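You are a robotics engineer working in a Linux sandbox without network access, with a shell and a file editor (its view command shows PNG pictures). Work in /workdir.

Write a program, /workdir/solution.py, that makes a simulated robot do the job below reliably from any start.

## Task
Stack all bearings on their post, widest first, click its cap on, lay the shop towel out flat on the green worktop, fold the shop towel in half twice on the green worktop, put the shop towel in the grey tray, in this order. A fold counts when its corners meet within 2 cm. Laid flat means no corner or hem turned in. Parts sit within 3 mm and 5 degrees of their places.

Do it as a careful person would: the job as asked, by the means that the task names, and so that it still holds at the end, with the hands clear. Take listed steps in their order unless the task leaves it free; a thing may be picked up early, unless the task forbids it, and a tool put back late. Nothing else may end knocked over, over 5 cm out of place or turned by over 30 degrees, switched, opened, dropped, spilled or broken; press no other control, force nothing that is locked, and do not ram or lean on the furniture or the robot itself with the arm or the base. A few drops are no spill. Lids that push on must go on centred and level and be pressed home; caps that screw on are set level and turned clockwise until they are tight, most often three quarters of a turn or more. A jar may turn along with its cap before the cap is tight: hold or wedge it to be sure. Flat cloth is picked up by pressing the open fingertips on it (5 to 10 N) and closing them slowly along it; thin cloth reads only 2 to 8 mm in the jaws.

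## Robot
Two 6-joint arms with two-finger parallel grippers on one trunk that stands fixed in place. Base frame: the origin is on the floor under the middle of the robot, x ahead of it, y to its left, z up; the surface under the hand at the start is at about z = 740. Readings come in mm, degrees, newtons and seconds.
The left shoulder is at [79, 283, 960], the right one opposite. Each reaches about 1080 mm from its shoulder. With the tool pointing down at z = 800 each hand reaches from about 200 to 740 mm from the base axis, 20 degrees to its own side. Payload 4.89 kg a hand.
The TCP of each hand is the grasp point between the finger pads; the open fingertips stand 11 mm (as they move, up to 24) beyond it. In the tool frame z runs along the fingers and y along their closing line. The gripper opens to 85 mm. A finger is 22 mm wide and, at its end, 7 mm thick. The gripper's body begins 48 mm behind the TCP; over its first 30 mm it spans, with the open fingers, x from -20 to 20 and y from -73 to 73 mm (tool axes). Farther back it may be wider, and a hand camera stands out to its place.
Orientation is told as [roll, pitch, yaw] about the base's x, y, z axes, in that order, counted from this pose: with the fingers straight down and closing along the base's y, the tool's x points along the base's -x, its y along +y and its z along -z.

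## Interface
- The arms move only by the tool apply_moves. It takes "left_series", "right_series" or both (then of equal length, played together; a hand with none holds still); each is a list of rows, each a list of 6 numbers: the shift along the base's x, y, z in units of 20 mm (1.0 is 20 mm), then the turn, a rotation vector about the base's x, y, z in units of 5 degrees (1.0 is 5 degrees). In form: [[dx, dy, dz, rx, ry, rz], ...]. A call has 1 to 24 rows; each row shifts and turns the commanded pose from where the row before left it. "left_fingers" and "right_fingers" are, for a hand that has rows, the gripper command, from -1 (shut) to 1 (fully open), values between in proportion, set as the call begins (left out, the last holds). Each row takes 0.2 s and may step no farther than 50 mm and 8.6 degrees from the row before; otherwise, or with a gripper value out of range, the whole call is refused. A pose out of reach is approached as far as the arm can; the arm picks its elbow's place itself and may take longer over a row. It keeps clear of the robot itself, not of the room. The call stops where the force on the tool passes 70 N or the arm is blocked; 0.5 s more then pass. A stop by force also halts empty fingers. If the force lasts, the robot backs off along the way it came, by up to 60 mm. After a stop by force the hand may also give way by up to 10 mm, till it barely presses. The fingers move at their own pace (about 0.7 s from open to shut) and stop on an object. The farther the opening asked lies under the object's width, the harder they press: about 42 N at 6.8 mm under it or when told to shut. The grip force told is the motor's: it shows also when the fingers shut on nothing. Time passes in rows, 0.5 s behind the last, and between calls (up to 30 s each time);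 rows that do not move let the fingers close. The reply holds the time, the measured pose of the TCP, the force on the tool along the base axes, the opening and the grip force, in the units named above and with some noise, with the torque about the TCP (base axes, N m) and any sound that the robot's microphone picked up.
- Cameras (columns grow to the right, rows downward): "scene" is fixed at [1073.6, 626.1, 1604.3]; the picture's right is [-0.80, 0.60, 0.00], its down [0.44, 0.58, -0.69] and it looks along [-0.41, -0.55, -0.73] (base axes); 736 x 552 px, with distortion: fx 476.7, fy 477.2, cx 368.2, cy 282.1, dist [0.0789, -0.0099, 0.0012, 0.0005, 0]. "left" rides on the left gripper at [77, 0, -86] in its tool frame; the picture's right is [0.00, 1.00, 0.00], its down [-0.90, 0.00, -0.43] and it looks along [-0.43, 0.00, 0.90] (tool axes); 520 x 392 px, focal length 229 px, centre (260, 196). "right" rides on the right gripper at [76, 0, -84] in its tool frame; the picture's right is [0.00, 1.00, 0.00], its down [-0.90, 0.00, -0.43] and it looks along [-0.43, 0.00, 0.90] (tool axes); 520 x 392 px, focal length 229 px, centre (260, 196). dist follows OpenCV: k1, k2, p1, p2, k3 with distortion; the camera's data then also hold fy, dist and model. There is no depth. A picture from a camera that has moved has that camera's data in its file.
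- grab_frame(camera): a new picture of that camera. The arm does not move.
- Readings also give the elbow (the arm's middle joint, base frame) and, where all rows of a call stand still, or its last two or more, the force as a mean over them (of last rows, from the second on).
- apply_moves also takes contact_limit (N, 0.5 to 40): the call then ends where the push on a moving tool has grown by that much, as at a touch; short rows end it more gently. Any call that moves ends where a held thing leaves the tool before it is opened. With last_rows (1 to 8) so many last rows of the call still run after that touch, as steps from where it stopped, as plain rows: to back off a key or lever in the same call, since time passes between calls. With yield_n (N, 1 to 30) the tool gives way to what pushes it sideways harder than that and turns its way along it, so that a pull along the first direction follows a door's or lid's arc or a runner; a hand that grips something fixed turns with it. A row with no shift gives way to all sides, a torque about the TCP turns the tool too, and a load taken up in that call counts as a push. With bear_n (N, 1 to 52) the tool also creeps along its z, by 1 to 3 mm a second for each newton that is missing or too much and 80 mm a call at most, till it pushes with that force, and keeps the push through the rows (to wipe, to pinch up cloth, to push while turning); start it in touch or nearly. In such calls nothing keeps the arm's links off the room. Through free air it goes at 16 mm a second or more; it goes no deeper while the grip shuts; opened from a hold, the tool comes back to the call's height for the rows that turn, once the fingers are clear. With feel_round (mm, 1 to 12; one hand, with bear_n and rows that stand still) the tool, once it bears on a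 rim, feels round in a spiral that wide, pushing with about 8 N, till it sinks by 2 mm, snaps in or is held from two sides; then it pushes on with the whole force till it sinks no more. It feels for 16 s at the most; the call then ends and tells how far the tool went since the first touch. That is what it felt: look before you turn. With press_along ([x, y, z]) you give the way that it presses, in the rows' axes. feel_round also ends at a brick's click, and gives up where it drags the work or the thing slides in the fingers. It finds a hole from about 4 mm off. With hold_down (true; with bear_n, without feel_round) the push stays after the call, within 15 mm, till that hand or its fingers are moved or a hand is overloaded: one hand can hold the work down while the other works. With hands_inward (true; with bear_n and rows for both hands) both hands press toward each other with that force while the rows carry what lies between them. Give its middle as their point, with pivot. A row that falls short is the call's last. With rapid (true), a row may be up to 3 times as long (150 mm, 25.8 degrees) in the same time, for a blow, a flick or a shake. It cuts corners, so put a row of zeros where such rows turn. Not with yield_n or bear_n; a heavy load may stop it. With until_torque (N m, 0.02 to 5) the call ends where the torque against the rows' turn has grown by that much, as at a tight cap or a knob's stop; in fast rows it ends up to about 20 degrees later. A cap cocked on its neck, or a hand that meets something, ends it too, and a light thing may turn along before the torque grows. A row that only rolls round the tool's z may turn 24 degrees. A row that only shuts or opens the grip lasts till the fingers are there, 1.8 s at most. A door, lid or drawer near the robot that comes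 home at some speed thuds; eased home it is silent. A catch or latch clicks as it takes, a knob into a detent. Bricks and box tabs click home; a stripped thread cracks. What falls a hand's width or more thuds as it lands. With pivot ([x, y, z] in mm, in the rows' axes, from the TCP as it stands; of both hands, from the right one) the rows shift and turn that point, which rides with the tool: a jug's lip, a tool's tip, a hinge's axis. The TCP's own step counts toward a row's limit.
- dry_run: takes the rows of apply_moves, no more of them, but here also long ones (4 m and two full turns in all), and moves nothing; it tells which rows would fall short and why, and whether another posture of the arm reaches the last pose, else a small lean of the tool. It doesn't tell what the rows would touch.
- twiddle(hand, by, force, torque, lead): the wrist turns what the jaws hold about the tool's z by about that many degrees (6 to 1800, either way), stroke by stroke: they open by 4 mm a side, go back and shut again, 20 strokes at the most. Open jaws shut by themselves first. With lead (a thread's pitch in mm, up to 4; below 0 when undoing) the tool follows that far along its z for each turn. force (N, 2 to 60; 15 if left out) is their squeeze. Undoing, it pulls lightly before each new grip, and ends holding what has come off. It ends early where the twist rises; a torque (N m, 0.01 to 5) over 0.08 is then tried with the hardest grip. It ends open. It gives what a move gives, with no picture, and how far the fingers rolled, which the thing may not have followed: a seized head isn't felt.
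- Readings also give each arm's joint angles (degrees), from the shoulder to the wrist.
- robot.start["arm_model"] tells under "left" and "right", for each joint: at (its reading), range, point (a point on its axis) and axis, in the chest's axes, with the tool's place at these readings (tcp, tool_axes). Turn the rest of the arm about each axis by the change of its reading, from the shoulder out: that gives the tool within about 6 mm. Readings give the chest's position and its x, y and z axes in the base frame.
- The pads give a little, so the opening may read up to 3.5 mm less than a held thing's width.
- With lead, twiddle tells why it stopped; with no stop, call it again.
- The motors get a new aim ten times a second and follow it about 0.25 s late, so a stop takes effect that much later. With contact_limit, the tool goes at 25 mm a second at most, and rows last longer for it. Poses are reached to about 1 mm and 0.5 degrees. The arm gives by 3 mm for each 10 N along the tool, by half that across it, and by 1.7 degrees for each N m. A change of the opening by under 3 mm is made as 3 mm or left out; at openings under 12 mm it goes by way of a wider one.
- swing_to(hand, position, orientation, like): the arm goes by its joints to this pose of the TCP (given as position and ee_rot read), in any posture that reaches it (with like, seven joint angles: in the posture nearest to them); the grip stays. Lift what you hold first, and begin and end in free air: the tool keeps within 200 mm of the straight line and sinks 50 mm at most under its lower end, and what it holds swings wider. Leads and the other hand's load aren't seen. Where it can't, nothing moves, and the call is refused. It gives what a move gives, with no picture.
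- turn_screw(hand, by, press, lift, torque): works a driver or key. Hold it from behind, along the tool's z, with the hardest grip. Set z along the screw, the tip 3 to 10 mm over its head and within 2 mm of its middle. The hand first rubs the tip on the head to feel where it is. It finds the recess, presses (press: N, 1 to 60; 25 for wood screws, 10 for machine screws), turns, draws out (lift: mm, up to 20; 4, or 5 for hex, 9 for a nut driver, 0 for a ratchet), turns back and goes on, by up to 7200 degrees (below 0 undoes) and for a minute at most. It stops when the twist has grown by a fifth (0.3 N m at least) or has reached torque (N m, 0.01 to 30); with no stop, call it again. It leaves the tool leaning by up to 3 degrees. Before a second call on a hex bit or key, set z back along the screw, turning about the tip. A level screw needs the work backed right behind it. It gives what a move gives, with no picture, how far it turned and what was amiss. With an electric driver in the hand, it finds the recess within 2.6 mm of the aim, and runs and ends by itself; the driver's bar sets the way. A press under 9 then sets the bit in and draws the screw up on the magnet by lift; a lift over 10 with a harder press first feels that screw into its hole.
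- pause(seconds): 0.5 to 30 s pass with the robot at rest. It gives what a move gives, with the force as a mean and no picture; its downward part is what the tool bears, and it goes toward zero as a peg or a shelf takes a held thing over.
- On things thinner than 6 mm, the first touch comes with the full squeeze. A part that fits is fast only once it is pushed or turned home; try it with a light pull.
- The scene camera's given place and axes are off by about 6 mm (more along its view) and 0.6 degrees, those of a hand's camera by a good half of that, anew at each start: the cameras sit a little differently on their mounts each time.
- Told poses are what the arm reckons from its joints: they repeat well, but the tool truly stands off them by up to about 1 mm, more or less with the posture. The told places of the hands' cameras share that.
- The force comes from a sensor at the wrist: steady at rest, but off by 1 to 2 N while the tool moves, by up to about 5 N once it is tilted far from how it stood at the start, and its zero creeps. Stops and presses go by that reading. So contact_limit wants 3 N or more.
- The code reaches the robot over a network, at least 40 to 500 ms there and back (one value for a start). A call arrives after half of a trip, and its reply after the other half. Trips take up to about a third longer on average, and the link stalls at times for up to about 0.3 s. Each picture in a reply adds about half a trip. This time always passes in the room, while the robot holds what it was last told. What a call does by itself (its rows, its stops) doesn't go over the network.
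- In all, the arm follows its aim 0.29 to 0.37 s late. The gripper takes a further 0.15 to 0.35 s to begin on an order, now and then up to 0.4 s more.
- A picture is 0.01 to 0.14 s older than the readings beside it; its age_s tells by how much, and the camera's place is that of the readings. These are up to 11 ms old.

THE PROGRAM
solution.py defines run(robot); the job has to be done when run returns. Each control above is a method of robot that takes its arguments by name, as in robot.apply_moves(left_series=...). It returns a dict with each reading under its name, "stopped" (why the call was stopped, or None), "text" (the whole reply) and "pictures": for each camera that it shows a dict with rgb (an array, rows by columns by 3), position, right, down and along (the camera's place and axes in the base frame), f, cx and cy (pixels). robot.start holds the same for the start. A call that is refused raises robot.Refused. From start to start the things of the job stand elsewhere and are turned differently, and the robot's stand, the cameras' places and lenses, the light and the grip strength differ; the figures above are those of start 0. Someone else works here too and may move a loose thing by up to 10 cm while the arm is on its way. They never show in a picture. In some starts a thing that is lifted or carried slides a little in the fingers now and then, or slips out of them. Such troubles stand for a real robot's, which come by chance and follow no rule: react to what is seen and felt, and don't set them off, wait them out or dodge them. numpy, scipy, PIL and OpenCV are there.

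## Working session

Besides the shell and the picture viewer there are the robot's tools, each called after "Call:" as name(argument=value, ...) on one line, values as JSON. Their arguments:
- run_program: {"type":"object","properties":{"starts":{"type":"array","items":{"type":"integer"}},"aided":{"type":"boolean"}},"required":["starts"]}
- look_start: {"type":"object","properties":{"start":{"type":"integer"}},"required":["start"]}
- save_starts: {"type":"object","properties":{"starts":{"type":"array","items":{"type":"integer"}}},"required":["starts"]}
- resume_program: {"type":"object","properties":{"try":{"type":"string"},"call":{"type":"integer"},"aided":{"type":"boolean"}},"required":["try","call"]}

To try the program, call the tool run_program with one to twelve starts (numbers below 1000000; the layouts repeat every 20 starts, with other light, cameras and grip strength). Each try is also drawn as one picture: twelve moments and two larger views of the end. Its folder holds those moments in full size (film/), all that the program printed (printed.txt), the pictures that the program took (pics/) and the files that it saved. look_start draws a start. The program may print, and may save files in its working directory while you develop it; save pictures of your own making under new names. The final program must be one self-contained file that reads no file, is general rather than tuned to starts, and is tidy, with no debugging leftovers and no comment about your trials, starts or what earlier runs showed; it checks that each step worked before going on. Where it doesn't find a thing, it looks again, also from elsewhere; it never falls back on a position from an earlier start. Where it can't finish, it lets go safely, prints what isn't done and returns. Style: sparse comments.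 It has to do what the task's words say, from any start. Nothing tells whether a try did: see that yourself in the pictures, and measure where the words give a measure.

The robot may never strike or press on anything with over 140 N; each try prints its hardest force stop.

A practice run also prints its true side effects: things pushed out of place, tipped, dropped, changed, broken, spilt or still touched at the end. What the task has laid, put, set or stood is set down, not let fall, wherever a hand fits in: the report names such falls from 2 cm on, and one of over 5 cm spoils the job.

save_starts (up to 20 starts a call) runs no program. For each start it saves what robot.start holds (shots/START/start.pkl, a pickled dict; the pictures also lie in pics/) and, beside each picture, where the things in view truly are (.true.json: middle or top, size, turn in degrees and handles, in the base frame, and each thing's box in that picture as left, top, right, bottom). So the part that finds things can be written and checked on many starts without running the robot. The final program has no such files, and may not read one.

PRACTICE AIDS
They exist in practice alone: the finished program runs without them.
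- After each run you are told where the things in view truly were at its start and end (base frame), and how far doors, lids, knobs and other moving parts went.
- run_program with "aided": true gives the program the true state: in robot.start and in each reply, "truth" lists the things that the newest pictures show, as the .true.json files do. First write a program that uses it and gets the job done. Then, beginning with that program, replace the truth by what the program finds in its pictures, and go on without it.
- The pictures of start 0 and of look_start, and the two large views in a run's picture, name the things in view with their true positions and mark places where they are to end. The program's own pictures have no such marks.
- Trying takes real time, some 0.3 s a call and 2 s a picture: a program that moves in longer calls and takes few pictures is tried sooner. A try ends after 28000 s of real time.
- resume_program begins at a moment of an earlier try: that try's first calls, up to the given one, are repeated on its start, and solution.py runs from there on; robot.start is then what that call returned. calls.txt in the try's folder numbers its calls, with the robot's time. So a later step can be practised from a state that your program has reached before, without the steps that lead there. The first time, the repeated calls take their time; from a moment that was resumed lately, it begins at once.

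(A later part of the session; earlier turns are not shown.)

```bash
cd /workdir; cat src/p0_head.py src/p1_rig.py src/p2_view.py
```

```text
"""Stack the bearings, cap the post, then flatten, fold and put away the shop towel."""
import itertools
from types import SimpleNamespace as Item

import cv2
import numpy as np
from scipy import ndimage
from scipy.optimize import least_squares
from scipy.spatial.transform import Rotation

HANDS = ("left", "right")
SIDE = {"left": 1, "right": -1}
FINGERS_DOWN = np.diag([-1.0, 1.0, -1.0])
UP = np.array([0.0, 0.0, 1.0])


class Unfinished(Exception):
    """A step of the job cannot be completed."""


def norm(v):
    return float(np.linalg.norm(v))


def unit(v):
    return np.asarray(v, float) / max(norm(v), 1e-9)


def wrap(angle, period=360.0):
    return (angle + period / 2) % period - period / 2


def heading(v):
    return float(np.degrees(np.arctan2(v[1], v[0])))


def direction(angle):
    return np.array([np.cos(np.radians(angle)), np.sin(np.radians(angle))])


def perp(v):
    return np.array([-v[1], v[0]])


def pose(xy, z, yaw=0.0, pitch=0.0, roll=0.0):
    return np.array([xy[0], xy[1], z, roll, pitch, yaw], float)


def axes(p):
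    return Rotation.from_euler("xyz", p[3:], degrees=True).as_matrix() @ FINGERS_DOWN


def shifted(p, dx=0.0, dy=0.0, dz=0.0):
    return p + np.array([dx, dy, dz, 0, 0, 0])


def at_height(p, z):
    return shifted(p, dz=z - p[2])


def eased(n):
    t = np.arange(1, n + 1) / n
    return t - 0.7 * np.sin(2 * np.pi * t) / (2 * np.pi)


def tip_reach(opening):
    """How far the fingertips stand beyond the TCP; they swing on 57 mm links."""
    return 57 * np.sqrt(1 - (opening / 114 - 0.105) ** 2) - 32.7


def tips(p, opening=0.0):
    return p[:3] + tip_reach(opening) * axes(p)[:, 2]


def by_tips(xy, z, yaw, pitch=0.0, roll=0.0):
    """The pose that brings the shut fingertips to a point."""
    p = pose(xy, z, yaw, pitch, roll)
    return shifted(p, *(-tip_reach(0) * axes(p)[:, 2]))


def backed(p, distance):
    return shifted(p, *(-distance * axes(p)[:, 2]))


def turned(v, angle):
    return v[0] * direction(angle) + v[1] * direction(angle + 90)


# Balls that wrap a hand above its fingers: middles in the tool frame, and radii.
HAND_BALLS = np.array([(0, 0, -15, 22), (0, 48, -62, 27), (0, -48, -62, 27), (0, 0, -110, 48), (0, 0, -170, 50),
                       (0, 0, -230, 55), (50, 0, -110, 25), (77, 0, -92, 27)], float)


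def balls(p):
    return p[:3] + HAND_BALLS[:, :3] @ axes(p).T


def hands_apart(left, right):
    gaps = np.linalg.norm(balls(left)[:, None] - balls(right), axis=-1) - HAND_BALLS[:, 3:] - HAND_BALLS[:, 3]
    return gaps.min() > 6


class Rig:
    """The two arms, driven by absolute poses [x, y, z, roll, pitch, yaw]."""

    def __init__(self, robot):
        self.robot = robot
        self.state = robot.start
        self.mount = {hand: np.zeros(6) for hand in HANDS}

    def pose(self, hand):
        p = np.array([*self.state[hand + "_position"], *self.state[hand + "_ee_rot"]], float)
        arm = -SIDE[hand] * self.state[hand + "_joint angles"][0]
        p[5] = arm + wrap(p[5] - arm)
        return p

    def opening(self, hand):
        return self.state[hand + "_opening"]

    def force(self, hand):
        return np.array(self.state.get(hand + "_mean force", self.state[hand + "_ft_force"]), float)

    @staticmethod
    def neutral_yaw(hand, xy):
        """The yaw at which the wrist is in the middle of its travel."""
        arm = np.asarray(xy[:2]) - (60, 420 * SIDE[hand])
        return heading(arm) + SIDE[hand] * np.degrees(np.arcsin(min(0.9, 127 / norm(arm))))

    def rows(self, ways, step, turn):
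        """Rows that take each hand through its poses, all hands in step."""
        ways = {hand: [self.pose(hand), *np.atleast_2d(way)] for hand, way in ways.items()}
        rows = {hand: [] for hand in ways}
        for k in range(len(next(iter(ways.values()))) - 1):
            legs = [way[k + 1] - way[k] for way in ways.values()]
            n = int(max(np.ceil(max(norm(d[:3]) / step, 1.15 * norm(d[3:]) / turn, 1)) for d in legs))
            for hand, way in ways.items():
                points = np.linspace(way[k], way[k + 1], n + 1)
                    twist = Rotation.from_matrix(axes(b) @ axes(a).T).as_rotvec(degrees=True)
                    rows[hand].append([float(v) for v in (*(b[:3] - a[:3]) / 20, *twist / 5)])
        return rows

    def play(self, rows, fingers=None, **options):
        count = len(next(iter(rows.values())))
        for first in range(0, count, 24):
            call = {hand + "_series": series[first:first + 24] for hand, series in rows.items()}
            for hand, opening in (fingers or {}).items():
                call[hand + "_fingers"] = float(np.clip(opening / 42.5 - 1, -1, 1))
            self.state = self.robot.apply_moves(**call, **options)
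            dbg_move(self, rows, fingers, options)
            if self.state["stopped"]:
                return False
        return True

    def move(self, ways, fingers=None, step=48.0, turn=8.4, **options):
        """True unless the move was stopped on the way."""
        return self.play(self.rows(ways, step, turn), fingers, **options)

    def travel(self, ways, fingers=None):
        """A brisk move through free air; True if every hand got there."""
        self.move(ways, fingers, step=70.0, turn=18.0, rapid=True)
        return self.arrived(ways)

    def follow(self, ways):
        """Moves along paths to their ends, even if a hand loses its load on the way."""
        for _ in range(3):
            self.move(ways)
            if self.arrived(ways):
                return True
            gone = np.argmin(sum(np.linalg.norm(np.array(way) - self.pose(hand), axis=1) for hand, way in ways.items()))
            ways = {hand: way[min(gone + 1, len(way) - 1):] for hand, way in ways.items()}
        return False

    def arrived(self, ways, within=8.0):
        return all(norm(self.pose(hand) - np.atleast_2d(way)[-1]) < within for hand, way in ways.items())

    def stay(self, hands, rows=1, fingers=None, **options):
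        return self.play({hand: [[0.0] * 6] * rows for hand in hands}, fingers, **options)

    def grip(self, fingers, **options):
        return self.stay(fingers, 1, fingers, **options)

    def reaches(self, ways):
        """Whether the arms could follow these poses, clear of each other."""
        legs = len(np.atleast_2d(next(iter(ways.values()))))
        left, right = (np.vstack([self.pose(hand), ways.get(hand, [self.pose(hand)] * legs)]) for hand in HANDS)
        for k, t in itertools.product(range(legs), (0.25, 0.5, 0.75, 1.0)):
            if not hands_apart(left[k] + t * (left[k + 1] - left[k]), right[k] + t * (right[k + 1] - right[k])):
                dbg("   hands meet", k, t)
                return False
        for step, turn in ((150, 45), (300, 90), (900, 170)):
            rows = self.rows(ways, step, turn)
            if len(next(iter(rows.values()))) <= max(24, legs):
                break
        try:
            reply = self.robot.dry_run(**{hand + "_series": series for hand, series in rows.items()})
        except self.robot.Refused:
            return False
        dbg_if("fall short" in reply["text"], "   dry:", reply["text"][:170])
        return "fall short" not in reply["text"]

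    def calibrate(self, hand):
        """Finds how the hand's camera sits; the fingers must be fully open."""
        self.mount[hand] = np.zeros(6)
        mount = self.look(hand).mount_error()
        if mount is not None:
            self.mount[hand] = mount
        return mount is not None

    def look(self, hand):
        reply = self.robot.grab_frame(camera=hand)
        dbg_truth(reply)
        return View(reply["pictures"][hand], self.pose(hand), self.opening(hand)).remounted(self.mount[hand])


# Edges of a finger pad in the tool frame: their ends, and the side that looks brighter.
PAD_EDGES = (((11.2, 43.95, -23), (11.2, 43.95, 8), (0, 1, 0)),
             ((11.2, 49.17, -23), (11.2, 49.17, -3), (0, -1, 0)),
             ((11.2, 45.2, -26.45), (11.2, 48.0, -26.45), (0, 0, 1)),
             ((-7, 42.5, 10.72), (7, 42.5, 10.72), (0, 0, 1)),
             ((-10.48, 42.5, -20), (-10.48, 42.5, 6), (-1, 0, 0)))


def slope(image, pixels, normals):
    """How much an image rises over one pixel along the normals."""
    ends = [pixels + way * normals for way in (0.5, -0.5)]
    high, low = (ndimage.map_coordinates(image, [p[..., 1], p[..., 0]], order=3, mode="nearest", prefilter=False)
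                 for p in ends)
    return high - low


class View:
    """A picture from a hand camera, with the geometry to go between pixels and the base frame."""

    def __init__(self, picture, tool, opening):
        self.picture, self.tool, self.opening = picture, tool, opening
        self.rgb = np.asarray(picture["rgb"])
        self.focal = np.array([picture["f"], picture.get("fy", picture["f"])], float)
        self.centre = np.array([picture["cx"], picture["cy"]], float) - 0.5
        self.origin = np.array(picture["position"], float)
        self.frame = np.array([picture["right"], picture["down"], picture["along"]], float)

    def remounted(self, mount):
        """The same picture for a camera shifted (mm) and turned (degrees) in its own axes."""
        view = View(self.picture, self.tool, self.opening)
        view.origin = view.origin + mount[:3] @ view.frame
        view.frame = Rotation.from_rotvec(mount[3:], degrees=True).as_matrix().T @ view.frame
        return view

    def mount_error(self):
        """How the camera sits on its mount, from the edges of the fully open finger pads in the picture."""
        points, along, brighter = [], [], []
        for mirror in (np.array([1, 1, 1]), np.array([1, -1, 1])):
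            for a, b, normal in PAD_EDGES:
                for point in np.linspace(a, b, 7):
                    points.append(self.tool[:3] + axes(self.tool) @ (point * mirror))
                    along.append(axes(self.tool) @ (unit(np.subtract(b, a)) * mirror))
                    brighter.append(axes(self.tool) @ (normal * mirror))
        points = np.array(points)
        pixels = self.project(points)
        normals = np.array([unit(perp(t)) for t in self.project(points + along) - pixels])
        normals *= np.sign(((self.project(points + brighter) - pixels) * normals).sum(1))[:, None]
        grey = cv2.GaussianBlur(self.rgb.astype(np.float32).mean(-1), (0, 0), 0.7)
        shifts = np.array(list(itertools.product(range(-20, 21), repeat=2)))
        for finger in np.split(np.arange(len(points)), 2):
            fits = np.clip(slope(grey, pixels[finger] + shifts[:, None], normals[finger]), -8, 8).sum(1)
            pixels[finger] += shifts[fits.argmax()]
        mount = np.zeros(6)
        for reach in (2.5, 1.5, 1.5):
            steps = np.arange(-reach, reach + 0.01, 0.05)
            profile = slope(grey, pixels[:, None] + steps[:, None] * normals[:, None], normals[:, None])
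            peak = profile.argmax(1)
            clear = (peak > 0) & (peak < len(steps) - 1) & (profile.max(1) > 2.5)
            seen = pixels + steps[peak][:, None] * normals

            def misfit(m):
                off = ((self.remounted(m).project(points) - seen) * normals).sum(1)
                return np.r_[off[clear] / 0.4, m / (2.5, 2.5, 4.5, 0.22, 0.22, 0.22)]

            mount = least_squares(misfit, mount, loss="soft_l1").x
            pixels = self.remounted(mount).project(points)
        return mount if clear.mean() > 0.75 else None

    def project(self, points):
        local = (np.asarray(points, float) - self.origin) @ self.frame.T
        return self.centre + self.focal * local[..., :2] / np.maximum(local[..., 2:], 1e-3)

    def on_plane(self, pixels, z):
        flat = (np.asarray(pixels, float) - self.centre) / self.focal
        rays = np.concatenate([flat, np.ones_like(flat[..., :1])], -1) @ self.frame
        return self.origin + rays * ((z - self.origin[2]) / np.minimum(rays[..., 2:], -1e-3))

    def unobstructed(self):
        """The pixels that the open gripper does not cover."""
        mask = np.full(self.rgb.shape[:2], 255, np.uint8)
        half = np.array([(0, 350), (-68, 350), (-66, 215), (-108, 215), (-160, 276), (-262, 294), (-262, 400)])
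        outline = np.vstack([half, half[::-1] * (-1, 1)]) + (260, 0)
        cv2.fillPoly(mask, [outline.astype(np.int32)], 0)
        return mask

    def sample(self, points, image=None, mode=cv2.INTER_LINEAR):
        pixels = np.clip(self.project(points), -9, 2000).astype(np.float32)
        return cv2.remap(self.rgb if image is None else image, pixels[..., 0], pixels[..., 1], mode)


class Plan:
    """A top view of a level plane, put together from views; rows run along x, columns along y."""

    def __init__(self, views, low, high, z, scale=1.0):
        self.low, self.scale = np.array(low, float), scale
        grid = np.meshgrid(*(np.arange(a, b, scale) for a, b in zip(low, high)), indexing="ij")
        points = np.stack([*grid, np.full(grid[0].shape, float(z))], -1).astype(np.float32)
        total = np.zeros(points.shape, np.float32)
        weight = np.zeros(points.shape[:2], np.float32)
        for view in views:
            inside = np.pad(view.unobstructed()[1:-1, 1:-1], 1)
            fade = np.clip(cv2.distanceTransform(inside, cv2.DIST_L2, 3) / 12, 0, 1)
            near = (300 / np.linalg.norm(points - view.origin, axis=-1)) ** 24
            share = (view.sample(points, fade) ** 3 * near).astype(np.float32)
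            total += share[..., None] * view.sample(points, mode=cv2.INTER_CUBIC)
            weight += share
        self.seen = weight > 1e-20
        self.rgb = total / np.maximum(weight, 1e-20)[..., None]

    def place(self, cells):
        return self.low + np.asarray(cells, float) * self.scale

    def cell(self, xy):
        return (np.asarray(xy, float) - self.low) / self.scale

    def values(self, image, xy):
        cells = self.cell(xy)
        return ndimage.map_coordinates(image, [cells[..., 0], cells[..., 1]], order=1, output=float)

    def outline(self, mask):
        contours = cv2.findContours(mask.astype(np.uint8), cv2.RETR_EXTERNAL, cv2.CHAIN_APPROX_NONE)[0]
        return self.place(max(contours, key=cv2.contourArea)[:, 0, ::-1])


def chroma(rgb, blur=1.0):
    """Red against green, green against blue (both as shares of the brightness), and the brightness."""
    f = cv2.GaussianBlur(np.asarray(rgb, np.float32), (0, 0), blur)
    light = f.sum(-1) + 15
    return (f[..., 0] - f[..., 1]) / light, (f[..., 1] - f[..., 2]) / light, light / 3


def morph(mask, operation, size):
    disc = cv2.getStructuringElement(cv2.MORPH_ELLIPSE, (int(size) | 1, int(size) | 1))
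    return cv2.morphologyEx(mask.astype(np.uint8), operation, disc) > 0


def largest(mask):
    labels, count = ndimage.label(mask)
    if count == 0:
        return mask
    return labels == 1 + np.argmax(np.bincount(labels.ravel())[1:])


def rectangle(points):
    """The smallest rectangle round the points: middle, unit axes (the first nearest to x), sides."""
    centre, sides, angle = cv2.minAreaRect(np.asarray(points, np.float32))
    first = direction(wrap(angle, 90))
    if abs(first @ direction(angle)) < 0.7:
        sides = sides[::-1]
    return Item(centre=np.array(centre), axes=np.array([first, perp(first)]), sides=np.array(sides))
```

```bash
cd /workdir; cat src/p5_cloth.py src/p6_towel.py
```

```text
TOWEL = 400.0
CHECK = 50.0
STRIPE = 5.0


class Cloth:
    """The towel's outline in a plan, and the corners that lie free on the worktop."""

    def __init__(self, plan):
        self.plan = plan
        red, yellow, light = chroma(plan.rgb)
        core = morph((red > 0.075) & (yellow < 0.55 * red) & plan.seen, cv2.MORPH_OPEN, 5)
        core = morph(core, cv2.MORPH_CLOSE, 17)
        core = ndimage.binary_fill_holes(largest(core))
        self.found = core.sum() > 0.04 * TOWEL ** 2
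        if not self.found:
            return
        rim = morph(core, cv2.MORPH_DILATE, 13) & (red > -0.005) & plan.seen
        rim &= (red > 0.03) | (light > np.median(light[core]))
        self.mask = ndimage.binary_fill_holes(largest(morph(core | rim, cv2.MORPH_OPEN, 3)))
        self.whole = plan.seen[morph(self.mask, cv2.MORPH_DILATE, 7)].all() and not (
            self.mask[[0, -1]].any() or self.mask[:, [0, -1]].any())
        self.points = plan.place(np.argwhere(self.mask))
        self.centre = self.points.mean(0)
        self.cover = len(self.points) / TOWEL ** 2
        self.box = rectangle(plan.outline(self.mask))
        self.edge = self.evenly(plan.outline(self.mask))
        self.stripes = self.paleness()
        self.corners = self.free_corners()
        self.frame = [self.box_corner(*signs) for signs in ((-1, -1), (-1, 1), (1, 1), (1, -1))]
        self.sides = [norm(a.tip - b.tip) for a, b in zip(self.frame, self.frame[1:] + self.frame[:1])]

    def paleness(self):
        """A mix of red and green in which towel and worktop are equally dark and the stripes stand out."""
        rgb = cv2.GaussianBlur(self.plan.rgb, (0, 0), 0.8)
        beside = morph(self.mask, cv2.MORPH_DILATE, 25) & ~self.mask & self.plan.seen
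        contrast = np.median(rgb[self.mask], 0) - np.median(rgb[beside], 0)
        mix = np.clip(contrast[0] / max(-contrast[1], 1.0), 1.0, 4.0)
        return np.log(rgb[..., 0] + mix * rgb[..., 1] + 20)

    @staticmethod
    def evenly(outline):
        """The outline smoothed, anticlockwise, one point a millimetre."""
        if cv2.contourArea(outline.astype(np.float32), True) < 0:
            outline = outline[::-1]
        outline = ndimage.gaussian_filter1d(outline, 1.2, axis=0, mode="wrap")
        closed = np.vstack([outline, outline[:1]])
        run = np.r_[0, np.cumsum(np.linalg.norm(np.diff(closed, axis=0), axis=1))]
        at = np.arange(0, run[-1], 1.0)
        return np.stack([np.interp(at, run, closed[:, k]) for k in (0, 1)], 1)

    def around(self, point, radius=35):
        """The way into the cloth from a point of its outline, and the share of cloth about it."""
        near = self.points[np.linalg.norm(self.points - point, axis=1) < radius]
        return unit(near.mean(0) - point), len(near) / (np.pi * radius ** 2)

    def box_corner(self, *signs):
        """Where the two hems near a corner of the box would meet, and how far the cloth falls short of it."""
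        inward = -np.array(signs)[:, None] * self.box.axes
        rough = self.box.centre - self.box.sides / 2 @ inward
        local = (self.edge - rough) @ inward.T
        lines = []
        for k in (0, 1):
            hem = self.edge[(local[:, k] > 38) & (local[:, k] < 140) & (local[:, 1 - k] < np.minimum(local[:, k], 50))]
            if len(hem) < 40:
                return Item(tip=rough, hems=inward, inward=unit(inward.sum(0)), blunt=np.inf)
            line = cv2.fitLine(hem.astype(np.float32), cv2.DIST_L1, 0, 0.01, 0.01).ravel().astype(float)
            lines.append((line[2:], line[:2] * np.sign(line[:2] @ inward[k])))
        (a, u), (b, v) = lines
        tip = a + u * np.linalg.lstsq(np.c_[u, -v], b - a, rcond=None)[0][0]
        blunt = 0.0 if self.plan.values(self.mask * 1.0, tip[None])[0] > 0.5 else np.linalg.norm(self.edge - tip, axis=1).min()
        return Item(tip=tip, hems=np.array([u, v]), inward=unit(u + v), blunt=float(blunt))

    def free_corners(self):
        edge, n = self.edge, len(self.edge)
        ahead, behind = np.roll(edge, -25, 0) - edge, np.roll(edge, 25, 0) - edge
        angle = (np.degrees(np.arctan2(behind[:, 1], behind[:, 0]) - np.arctan2(ahead[:, 1], ahead[:, 0]))) % 360
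        corners = []
        for k in np.flatnonzero((angle == ndimage.minimum_filter1d(angle, 31, mode="wrap")) & (angle < 125)):
            lines, bent = [], 0.0
            for way in (1, -1):
                arm = edge[(k + way * np.arange(6, 38)) % n]
                along = np.linalg.svd(arm - arm.mean(0))[2][0]
                along = along * np.sign(along @ (arm[-1] - arm[0]))
                lines.append((arm.mean(0), along))
                bent = max(bent, float(np.std((arm - arm.mean(0)) @ perp(along))))
            (a, u), (b, v) = lines
            skew = abs(np.degrees(np.arcsin(np.clip(u @ v, -1, 1))))
            if skew > 28 or bent > 2.5:
                continue
            tip = a + u * np.linalg.solve(np.c_[u, -v], b - a)[0]
            blunt = norm(tip - edge[k])
            match, lined = self.pattern(tip, u, v)
            quality = match - 0.008 * skew - 0.08 * bent - 0.03 * max(0.0, blunt - 3)
            corners.append(Item(tip=tip, hems=(u, v), inward=unit(u + v), kind=sum(lined) % 2, quality=quality))
        return sorted(corners, key=lambda c: -c.quality)

    def pattern(self, tip, u, v):
        """How well the checks fit a true corner here, and which of its hems carry a stripe."""
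        s = np.arange(1.5, 64.0)
        patch = tip + s[:, None, None] * u + s[None, :, None] * v
        valid = self.plan.values(self.mask.astype(np.float32), patch) > 0.99
        if valid.mean() < 0.5:
            return 0.0, (0, 0)
        seen = self.plan.values(self.stripes, patch)
        seen = seen - ndimage.gaussian_filter(seen * valid, 9) / (ndimage.gaussian_filter(valid * 1.0, 9) + 1e-6)
        seen = seen[valid] - seen[valid].mean()
        best = (0.0, (0, 0))
        for lined in itertools.product((0, 1), repeat=2):
            for slack in itertools.product((-2.0, 0.0, 2.0), repeat=2):
                bands = []
                for has, off in zip(lined, slack):
                    middles = (STRIPE / 2 + 0.5, CHECK + 2 + off) if has else (CHECK - 1 + off,)
                    bands.append(sum(np.exp(-0.5 * ((s - m) / 2.6) ** 2) for m in middles))
                model = np.maximum(bands[0][:, None], bands[1][None, :])[valid]
                best = max(best, (float(unit(model - model.mean()) @ unit(seen)), lined))
        return best


def hem_offsets(view, corner, z):
    """How far out the two hems of a corner lie in a view, against where they are expected; None where unseen."""
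    red = chroma(view.rgb, 0.7)[0]
    offsets = []
    for along, inward in (corner.hems, corner.hems[::-1]):
        normal = -unit(inward - along * (along @ inward))
        out = np.arange(40, -40, -0.5)
        xy = corner.tip + np.arange(30, 95, 3.0)[:, None, None] * along + out[:, None] * normal
        points = np.dstack([xy, np.full(xy.shape[:2], z)])
        seen, profile = view.sample(points, view.unobstructed()) > 250, view.sample(points, red)
        found = []
        for row, valid in zip(profile, seen):
            green, cloth = (row < -0.03) & valid, (row > 0.085) & valid
            starts = [k for k in np.flatnonzero(green[:-1] & ~green[1:]) if green[max(k - 4, 0):k].all() and cloth[k:k + 24].sum() > 6]
            if starts:
                found.append(out[starts[-1]] - 0.6)
        offsets.append((normal, np.median(found) if len(found) > 5 else None))
    return offsets


def corner_shift(view, corner, z):
    """How far a corner has moved, as far as the view shows it."""
    return sum((offset * normal for normal, offset in hem_offsets(view, corner, z) if offset is not None), np.zeros(2))


LAYER = 1.4
GATHER = 24.0


class ClothHands:
    """What the two hands do with cloth."""

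    def __init__(self, rig, bench):
        self.rig, self.bench = rig, bench
        self.touch = TOP + tip_reach(0)

    @staticmethod
    def hold(point, inward, depth=19.0, width=44.0, layers=1, kind=None, worth=0.0):
        """A pinch at the towel's outline: one finger just outside it, the other pushing cloth against it."""
        return Item(point=point, inward=inward, xy=point + depth * inward, width=width, layers=layers, kind=kind, worth=worth)

    def stances(self, hand, hold, later=0.0):
        """Poses for a pinch, the outer finger lower by the cloth's thickness; first the one that suits a later turn."""
        middle = self.rig.neutral_yaw(hand, hold.xy) - later / 2
        yaw = middle + wrap(heading(hold.inward) + 90 - middle, 180)
        lean = np.degrees((hold.layers - 0.6) * LAYER / (hold.width + 7))
        poses = [pose(hold.xy, self.touch, y, roll=lean * (direction(y + 90) @ hold.inward))
                 for y in (yaw, yaw - 180 * np.sign(yaw - middle))]
        return [p for p in poses if abs(p[5] - middle) + abs(later) / 2 < 172 and self.bench.clear(p, hold.width)]

    def arrange(self, holds, later=None, sequel=None):
        """Poses for taking the holds such that the arms can also follow the sequel, or None."""
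        options = [self.stances(hand, hold, (later or {}).get(hand, 0.0)) for hand, hold in holds.items()]
        for choice in itertools.product(*options):
            poses = dict(zip(holds, choice))
            after = sequel(poses) if sequel else dict.fromkeys(poses, ())
            if after and self.rig.reaches({hand: [shifted(p, dz=HOVER), p, *after[hand]] for hand, p in poses.items()}):
                return poses
        return None

    def hover(self, poses, openings):
        return self.rig.travel({hand: shifted(p, dz=HOVER) for hand, p in poses.items()}, openings)

    def pinch(self, holds, poses):
        """From above, presses the fingertips on the cloth and shuts them; True if every hand has cloth."""
        rig, todo = self.rig, dict(poses)
        for attempt in range(3):
            widths = {hand: holds[hand].width + 6 * attempt for hand in todo}
            rig.move({h: [shifted(p, dz=25), at_height(p, TOP + 4 + LAYER * holds[h].layers + tip_reach(widths[h]))]
                      for h, p in todo.items()}, widths, step=32)
            rig.stay(todo, 6, bear_n=8)
            rig.stay(todo, 3, dict.fromkeys(todo, 0), bear_n=8)
            rig.move({hand: shifted(p, dz=14) for hand, p in todo.items()}, dict.fromkeys(todo, 0), step=8)
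            todo = {h: shifted(p, *(2 * holds[h].inward)) for h, p in todo.items() if not self.has_cloth(h)}
            if not todo:
                return True
        return False

    def has_cloth(self, hand):
        return self.rig.opening(hand) > 0.95

    def let_go(self, hands, opening=32):
        self.rig.grip(dict.fromkeys(hands, opening))
        self.rig.move({h: at_height(self.rig.pose(h), max(self.touch + HOVER, self.rig.pose(h)[2])) for h in hands})

    def glide(self, ends, rows):
        """Moves from pose to pose in a number of rows, starting and ending gently."""
        starts = {hand: self.rig.pose(hand) for hand in ends}
        return self.rig.follow({h: starts[h] + eased(rows)[:, None] * (p - starts[h]) for h, p in ends.items()})

    def stretch(self, limit):
        """Draws the hands apart till the cloth is taut; gives their distance."""
        rig = self.rig
        ends = {hand: rig.pose(hand) for hand in HANDS}
        chord = (ends["left"] - ends["right"])[:2]
        extra = (limit - norm(chord)) / 2
        if extra > 2:
            rig.move({h: shifted(p, *(SIDE[h] * extra * unit(chord))) for h, p in ends.items()}, step=6, contact_limit=3.5)
        return norm((rig.pose("left") - rig.pose("right"))[:2])

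    def smooth(self, corner, middle, layers):
        """One hand holds the towel down while the other strokes a turned-up corner outward."""
        rig, out = self.rig, -corner.inward
        for wiper, holder in sorted((HANDS, HANDS[::-1]), key=lambda hands: -SIDE[hands[0]] * out[1]):
            start = corner.tip - 62 * out
            pin = middle - max(0.0, 150 - norm(start - middle)) * out
            for beyond in (12, 0):
                end = corner.tip + beyond * out
                holds = {wiper: self.hold(end, out, 0, 0, 0.6), holder: self.hold(pin, perp(out), 0, 0, 0.6)}
                ways = lambda p: {wiper: [shifted(p[wiper], *(start - end))], holder: [p[holder]]}
                poses = self.arrange(holds, sequel=ways)
                if not poses:
                    continue
                stroke = shifted(poses[wiper], dz=2.8 + LAYER * layers)
                down = {wiper: shifted(stroke, *(start - end)), holder: shifted(poses[holder], dz=LAYER * layers - 2.2)}
                if not self.hover(down, dict.fromkeys(HANDS, 0)):
                    return False
                rig.move({hand: [shifted(p, dz=40), shifted(p, dz=12), shifted(p, dz=4), p] for hand, p in down.items()})
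                rig.move({wiper: stroke}, step=12)
                rig.move({wiper: [shifted(stroke, dz=30), shifted(stroke, dz=HOVER)],
                          holder: [down[holder], shifted(down[holder], dz=HOVER)]})
                return True
        return False


class TowelJob(ClothHands):
    """Flattens the towel, folds it twice and puts it in the tray."""

    def __init__(self, rig, bench):
        super().__init__(rig, bench)
        self.chance = np.random.default_rng(1)
        self.placed = []

    def survey(self):
        rig, bench = self.rig, self.bench
        x, y = bench.spot
        rig.travel({"left": PARK["left"], "right": pose((max(x - 70, 380), y), 1090, pitch=8)}, dict.fromkeys(HANDS, 85))
        views = [rig.look("right")]
        rig.travel({"right": pose((min(x + 190, 760), y), 1070, pitch=5)})
        views.append(rig.look("right"))
        cloth = Cloth(Plan(views, (bench.front - 20, y - 330), (x + 380, y + 330), TOP + 2))
        dbg_views("survey", views, spot=bench.spot, front=bench.front, mount=rig.mount)
        dbg_towel("survey")
        if not cloth.found:
            raise Unfinished("the towel is not in sight")
        dbg("survey", rig.state["clock"], cloth.cover, np.round(cloth.sides), np.array([c.blunt for c in cloth.frame]), [(c.tip.round(), round(c.quality, 2), c.kind) for c in cloth.corners if c.quality > 0.3])
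        dbg_cloth(cloth)
        return cloth

    @staticmethod
    def is_open(cloth):
        return cloth.cover > 0.92 and min(cloth.sides) > 0.93 * TOWEL and max(cloth.sides) < 1.05 * TOWEL

    def is_flat(self, cloth):
        return cloth.cover > 0.95 and min(cloth.sides) > 0.955 * TOWEL and self.is_open(cloth) and all(
            corner.blunt < 9.5 for corner in cloth.frame)

    def holds(self, cloth):
        """Places to take the towel by: its corners, as far as they are known, and points of its outline."""
        if self.is_open(cloth):
            tips = [min(cloth.edge, key=lambda p: norm(p - c.tip)) for c in cloth.frame]
            return [self.hold(tip, c.inward, kind=k % 2, worth=0.7) for k, (tip, c) in enumerate(zip(tips, cloth.frame))], []
        corners = [self.hold(c.tip, c.inward, kind=c.kind, worth=min(c.quality, 0.7) / 0.7)
                   for c in cloth.corners if c.quality > 0.36]
        for place, kind in self.placed:
            near = cloth.edge[np.linalg.norm(cloth.edge - place, axis=1) < 45]
            if len(near) and all(norm(c.point - place) > 60 for c in corners):
                point = min(near[::3], key=lambda p: cloth.around(p)[1])
                corners.append(self.hold(point, cloth.around(point)[0], 22, 50, kind=kind, worth=0.6))
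        others = []
        for point in cloth.edge[::20]:
            inward, share = cloth.around(point)
            if share < 0.53 and all(norm(c.point - point) > 70 for c in corners):
                others.append(self.hold(point, inward, 22, 54, worth=0.5 - share))
        return corners, others

    def pairs(self, cloth):
        """Holds for the left and the right hand, the most promising first."""
        corners, others = self.holds(cloth)
        rated = []
        for a, b in itertools.combinations(corners + others, 2):
            chord = b.xy - a.xy
            if norm(chord) < 150:
                continue
            rating = a.worth + b.worth + min(norm(chord), 330) / 400 + self.chance.normal(0, 0.05)
            hem = a.kind is not None and b.kind is not None
            if hem and (a.kind == b.kind or norm(chord) > TOWEL + 10):
                continue
            if a.kind is not None:
                rating += 2.0 if hem else 0.8 * min(abs(unit(chord) @ perp(unit(cloth.centre - a.xy))), 0.55) / 0.55
            for left, right in ((a, b), (b, a)):
                across = unit(left.xy - right.xy)
                flips = (cloth.centre - left.xy) @ perp(across) < 0
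                if across[1] > -0.35:
                    rated.append((rating + 0.25 * across[1] + 0.7 * (hem and flips), {"left": left, "right": right}, flips))
        return [entry[1:] for entry in sorted(rated, key=lambda r: -r[0])]

    @staticmethod
    def turns(holds, flips):
        """How far each wrist turns between taking the towel and laying it out."""
        chord = holds["left"].xy - holds["right"].xy
        slants = {hand: wrap(heading(hold.inward) - heading(chord) + 90) for hand, hold in holds.items()}
        return {hand: wrap(90 - heading(chord)) - 2 * slant * (flips and abs(slant) < 70) for hand, slant in slants.items()}

    def abreast(self, centre, z, span, angle, yaws):
        """Poses of the hands at the ends of a chord that points from the right hand to the left."""
        poses = {}
        for hand, yaw in yaws.items():
            xy = centre + SIDE[hand] * span / 2 * direction(angle)
            middle = self.rig.neutral_yaw(hand, xy)
            poses[hand] = pose(xy, z, np.clip(yaw, middle - 168, middle + 168))
        return poses

    def lifting(self, poses, turns):
        """The way from a pinch up to where the towel hangs free, across the place for it."""
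        chord = (poses["left"] - poses["right"])[:2]
        start, angle, span = (poses["left"] + poses["right"])[:2] / 2, heading(chord), norm(chord)
        x, y = self.bench.spot
        aloft, slack = np.array([max(x - 150, 400), y]), max(min(span, 300), 0.8 * span)
        path = [self.abreast(start + t * (aloft - start), self.touch + 14 + min(1.0, 0.25 + t) * (TOWEL + 6),
                             span + t * (slack - span), angle + t * wrap(90 - angle),
                             {hand: poses[hand][5] + t * turns[hand] for hand in HANDS}) for t in np.r_[0, eased(10)]]
        return {hand: [p[hand] for p in path] for hand in HANDS}

    def laying(self, span, yaws):
        """The way that draws the hanging towel out on the worktop, away from the robot."""
        x, y = self.bench.spot
        end, high, low = x + TOWEL / 2 - GATHER, self.touch + TOWEL + 20, self.touch + RELEASE
        path = [self.abreast(np.array([end - (1 - t) * (TOWEL + 45), y]), high + min(1.0, 1.03 * t) * (low - high),
                             min(span, np.interp(t, (0.45, 0.8), (span, TOWEL + 10))), 90, yaws) for t in np.r_[0, eased(22)]]
        return {hand: [p[hand] for p in path] for hand in yaws}

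    def choose(self, cloth):
        """Holds and poses for spreading the towel; one hand alone if the other cannot get at it."""
        for holds, flips in self.pairs(cloth)[:16]:
            turns = self.turns(holds, flips)

            def sequel(poses):
                up = self.lifting(poses, turns)
                down = self.laying(350, {hand: poses[hand][5] + turns[hand] for hand in HANDS})
                return {hand: [up[hand][5], up[hand][-1], down[hand][0], down[hand][-1]] for hand in HANDS}

            poses = self.arrange(holds, turns, sequel)
            if poses:
                dbg("spread", [(h.xy.round(), h.kind, round(h.worth, 2)) for h in holds.values()], turns, flips)
                return holds, poses, turns
        corners, others = self.holds(cloth)
        for hold, hand in itertools.product(sorted(corners + others, key=lambda h: -h.worth)[:8], HANDS[::-1]):
            poses = self.arrange({hand: hold})
            if poses:
                dbg("spread alone", hand, hold.xy.round())
                return {hand: hold}, poses, {hand: -poses[hand][5]}
        raise Unfinished("the towel is out of reach")

    def spread(self, cloth):
        """Takes the towel by two points, stretches it in the air and draws it out on the worktop."""
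        rig = self.rig
        holds, poses, turns = self.choose(cloth)
        self.placed = []
        if not self.hover(poses, {hand: hold.width for hand, hold in holds.items()}):
            return
        self.pinch(holds, poses)
        if any(map(self.has_cloth, holds)):
            if len(holds) == 2:
                rig.follow(self.lifting(poses, turns))
            else:
                self.glide({hand: shifted(p, dz=TOWEL) for hand, p in poses.items()}, 10)
        if len(holds) == 2 and all(map(self.has_cloth, holds)):
            self.stretch(1.4 * TOWEL)
        holding = [hand for hand in holds if self.has_cloth(hand)]
        span = norm((rig.pose("left") - rig.pose("right"))[:2]) - 8 if len(holding) == 2 else 0.0
        dbg("   taut", span, holding)
        if len(holding) == 1:
            rig.travel({hand: PARK[hand] for hand in HANDS if hand not in holding})
        if holding:
            path = self.laying(span, {hand: poses[hand][5] + turns[hand] for hand in holding})
            self.glide({hand: way[0] for hand, way in path.items()}, 7)
            rig.follow({hand: way[:1] * 2 + way for hand, way in path.items()})
            self.placed = [(rig.pose(hand)[:2] + (12, 12 * SIDE[hand]), holds[hand].kind) for hand in holding
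                           if holds[hand].kind is not None and self.has_cloth(hand)]
        self.let_go(holds)

    def flatten(self, tries):
        for _ in range(tries):
            cloth = self.survey()
            if self.is_open(cloth) and not self.is_flat(cloth):
                turned = [corner for corner in cloth.frame if corner.blunt > 8]
                if [corner for corner in turned if self.smooth(corner, cloth.centre, 1)]:
                    cloth = self.survey()
            if self.is_flat(cloth):
                return cloth
            self.spread(cloth)
        return self.survey()

    @staticmethod
    def arc(start, end, shares, hand):
        """Poses on the way of a fold: up and over, then low and flat, so that the top layer comes down taut."""
        a, b = tips(start), tips(end)
        way = []
        for s in shares:
            rise = norm(b - a) * np.interp(s, *PATH)
            point = a + s * (b - a) + (0, -SIDE[hand] * 5 * min(1.0, 8 * s, 8 - 8 * s), rise)
            way.append(by_tips(point, point[2], np.interp(s, (0.05, 0.8), (start[5], end[5])),
                               roll=np.interp(s, (0.5, 0.97), (start[3], end[3]))))
        return way

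    def fold(self, cloth, layers):
        """Carries the two far corners onto the near ones, turning them over."""
        rig = self.rig
        movers = {"left": cloth.frame[2], "right": cloth.frame[3]}
        targets = {"left": cloth.frame[1], "right": cloth.frame[0]}
        holds = {hand: self.hold(c.tip + min(c.blunt, 8) / 2 * c.inward, c.inward, 18, layers=layers) for hand, c in movers.items()}
        turns = {hand: wrap(heading(-targets[hand].inward) - heading(movers[hand].inward)) for hand in HANDS}

        def arcs(starts, shares):
            ways = {}
            for hand, start in starts.items():
                yaw, inward = start[5] + turns[hand], targets[hand].inward
                end = by_tips(targets[hand].tip + FLAP * inward, TOP + LANDING + layers * LAYER, yaw,
                              roll=TILT * (direction(yaw + 90) @ inward))
                ways[hand] = self.arc(start, end, shares, hand)
            return ways

        def sequel(poses):
            return all(SIDE[hand] * axes(p)[1, 0] > 0 for hand, p in poses.items()) and arcs(poses, (0.35, 0.8, 1.0))

        poses = self.arrange(holds, turns, sequel)
        if not poses:
            return False
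        self.hover(poses, {hand: holds[hand].width for hand in HANDS})
        views = {hand: rig.look(hand) for hand in HANDS}
        dbg_views("hover", views.values(), mount=rig.mount)
        before = dbg_corners(rig, "before")
        for hand in HANDS:
            shift = corner_shift(views[hand], movers[hand], TOP + layers * LAYER)
            dbg("   mover", hand, movers[hand].tip, shift, movers[hand].blunt)
            poses[hand] = shifted(poses[hand], *shift)
        if not self.pinch(holds, poses):
            self.let_go(HANDS, 50)
            return True
        starts = {hand: rig.pose(hand) for hand in HANDS}
        dbg_corners(rig, "pinched")
        dbg("   tips", *[tips(p) for p in starts.values()], *[rig.opening(h) for h in HANDS], rig.force("left"))
        for shares in (0.8 * eased(18), 0.8 + 0.16 * eased(4), (0.98, 1.0)):
            rig.follow(arcs(starts, shares))
            views = {hand: rig.look(hand) for hand in HANDS}
            dbg_views("mid", views.values(), mount=rig.mount)
            mid = dbg_corners(rig, "mid")
            for hand in HANDS:
                shift = corner_shift(views[hand], targets[hand], TOP + layers * LAYER)
                targets[hand] = Item(**{**vars(targets[hand]), "tip": targets[hand].tip + shift})
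                dbg("   target", hand, targets[hand].tip, shift, 'tips', tips(rig.pose(hand)), rig.force(hand))
        rig.grip(dict.fromkeys(HANDS, 14))
        away = {hand: backed(rig.pose(hand), 35) for hand in HANDS}
        rig.move(away, step=12)
        rig.move({hand: pose(p, TOP + HOVER, p[5]) for hand, p in away.items()})
        return True

    def slide(self, cloth, goal, angle, layers):
        """Presses the towel with both hands and slides it, turning, till its middle is at the goal."""
        rig, low = self.rig, TOP + tip_reach(30) + layers * LAYER - 1.5
        lever = np.array([55.0 * np.sign(angle), 90.0]) @ cloth.box.axes

        def poses(shares, z):
            return {hand: [pose(cloth.box.centre + t * (goal - cloth.box.centre) + SIDE[hand] * turned(lever, t * angle), z,
                                heading(lever) + t * angle - 90 - 90 * SIDE[hand]) for t in shares] for hand in HANDS}

        ways = {hand: poses([0], low + HOVER)[hand] + poses((0, 0.5, 1), low)[hand] for hand in HANDS}
        if not rig.reaches(ways) or not rig.travel(poses([0], low + HOVER), dict.fromkeys(HANDS, 30)):
            return False
        rig.move({hand: [at_height(way[1], low + dz) for dz in (40, 10, 0)] for hand, way in ways.items()}, step=24)
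        rig.follow(poses(eased(18), low))
        rig.move({hand: [shifted(rig.pose(hand), dz=dz) for dz in (20, HOVER)] for hand in HANDS})
        return True
```

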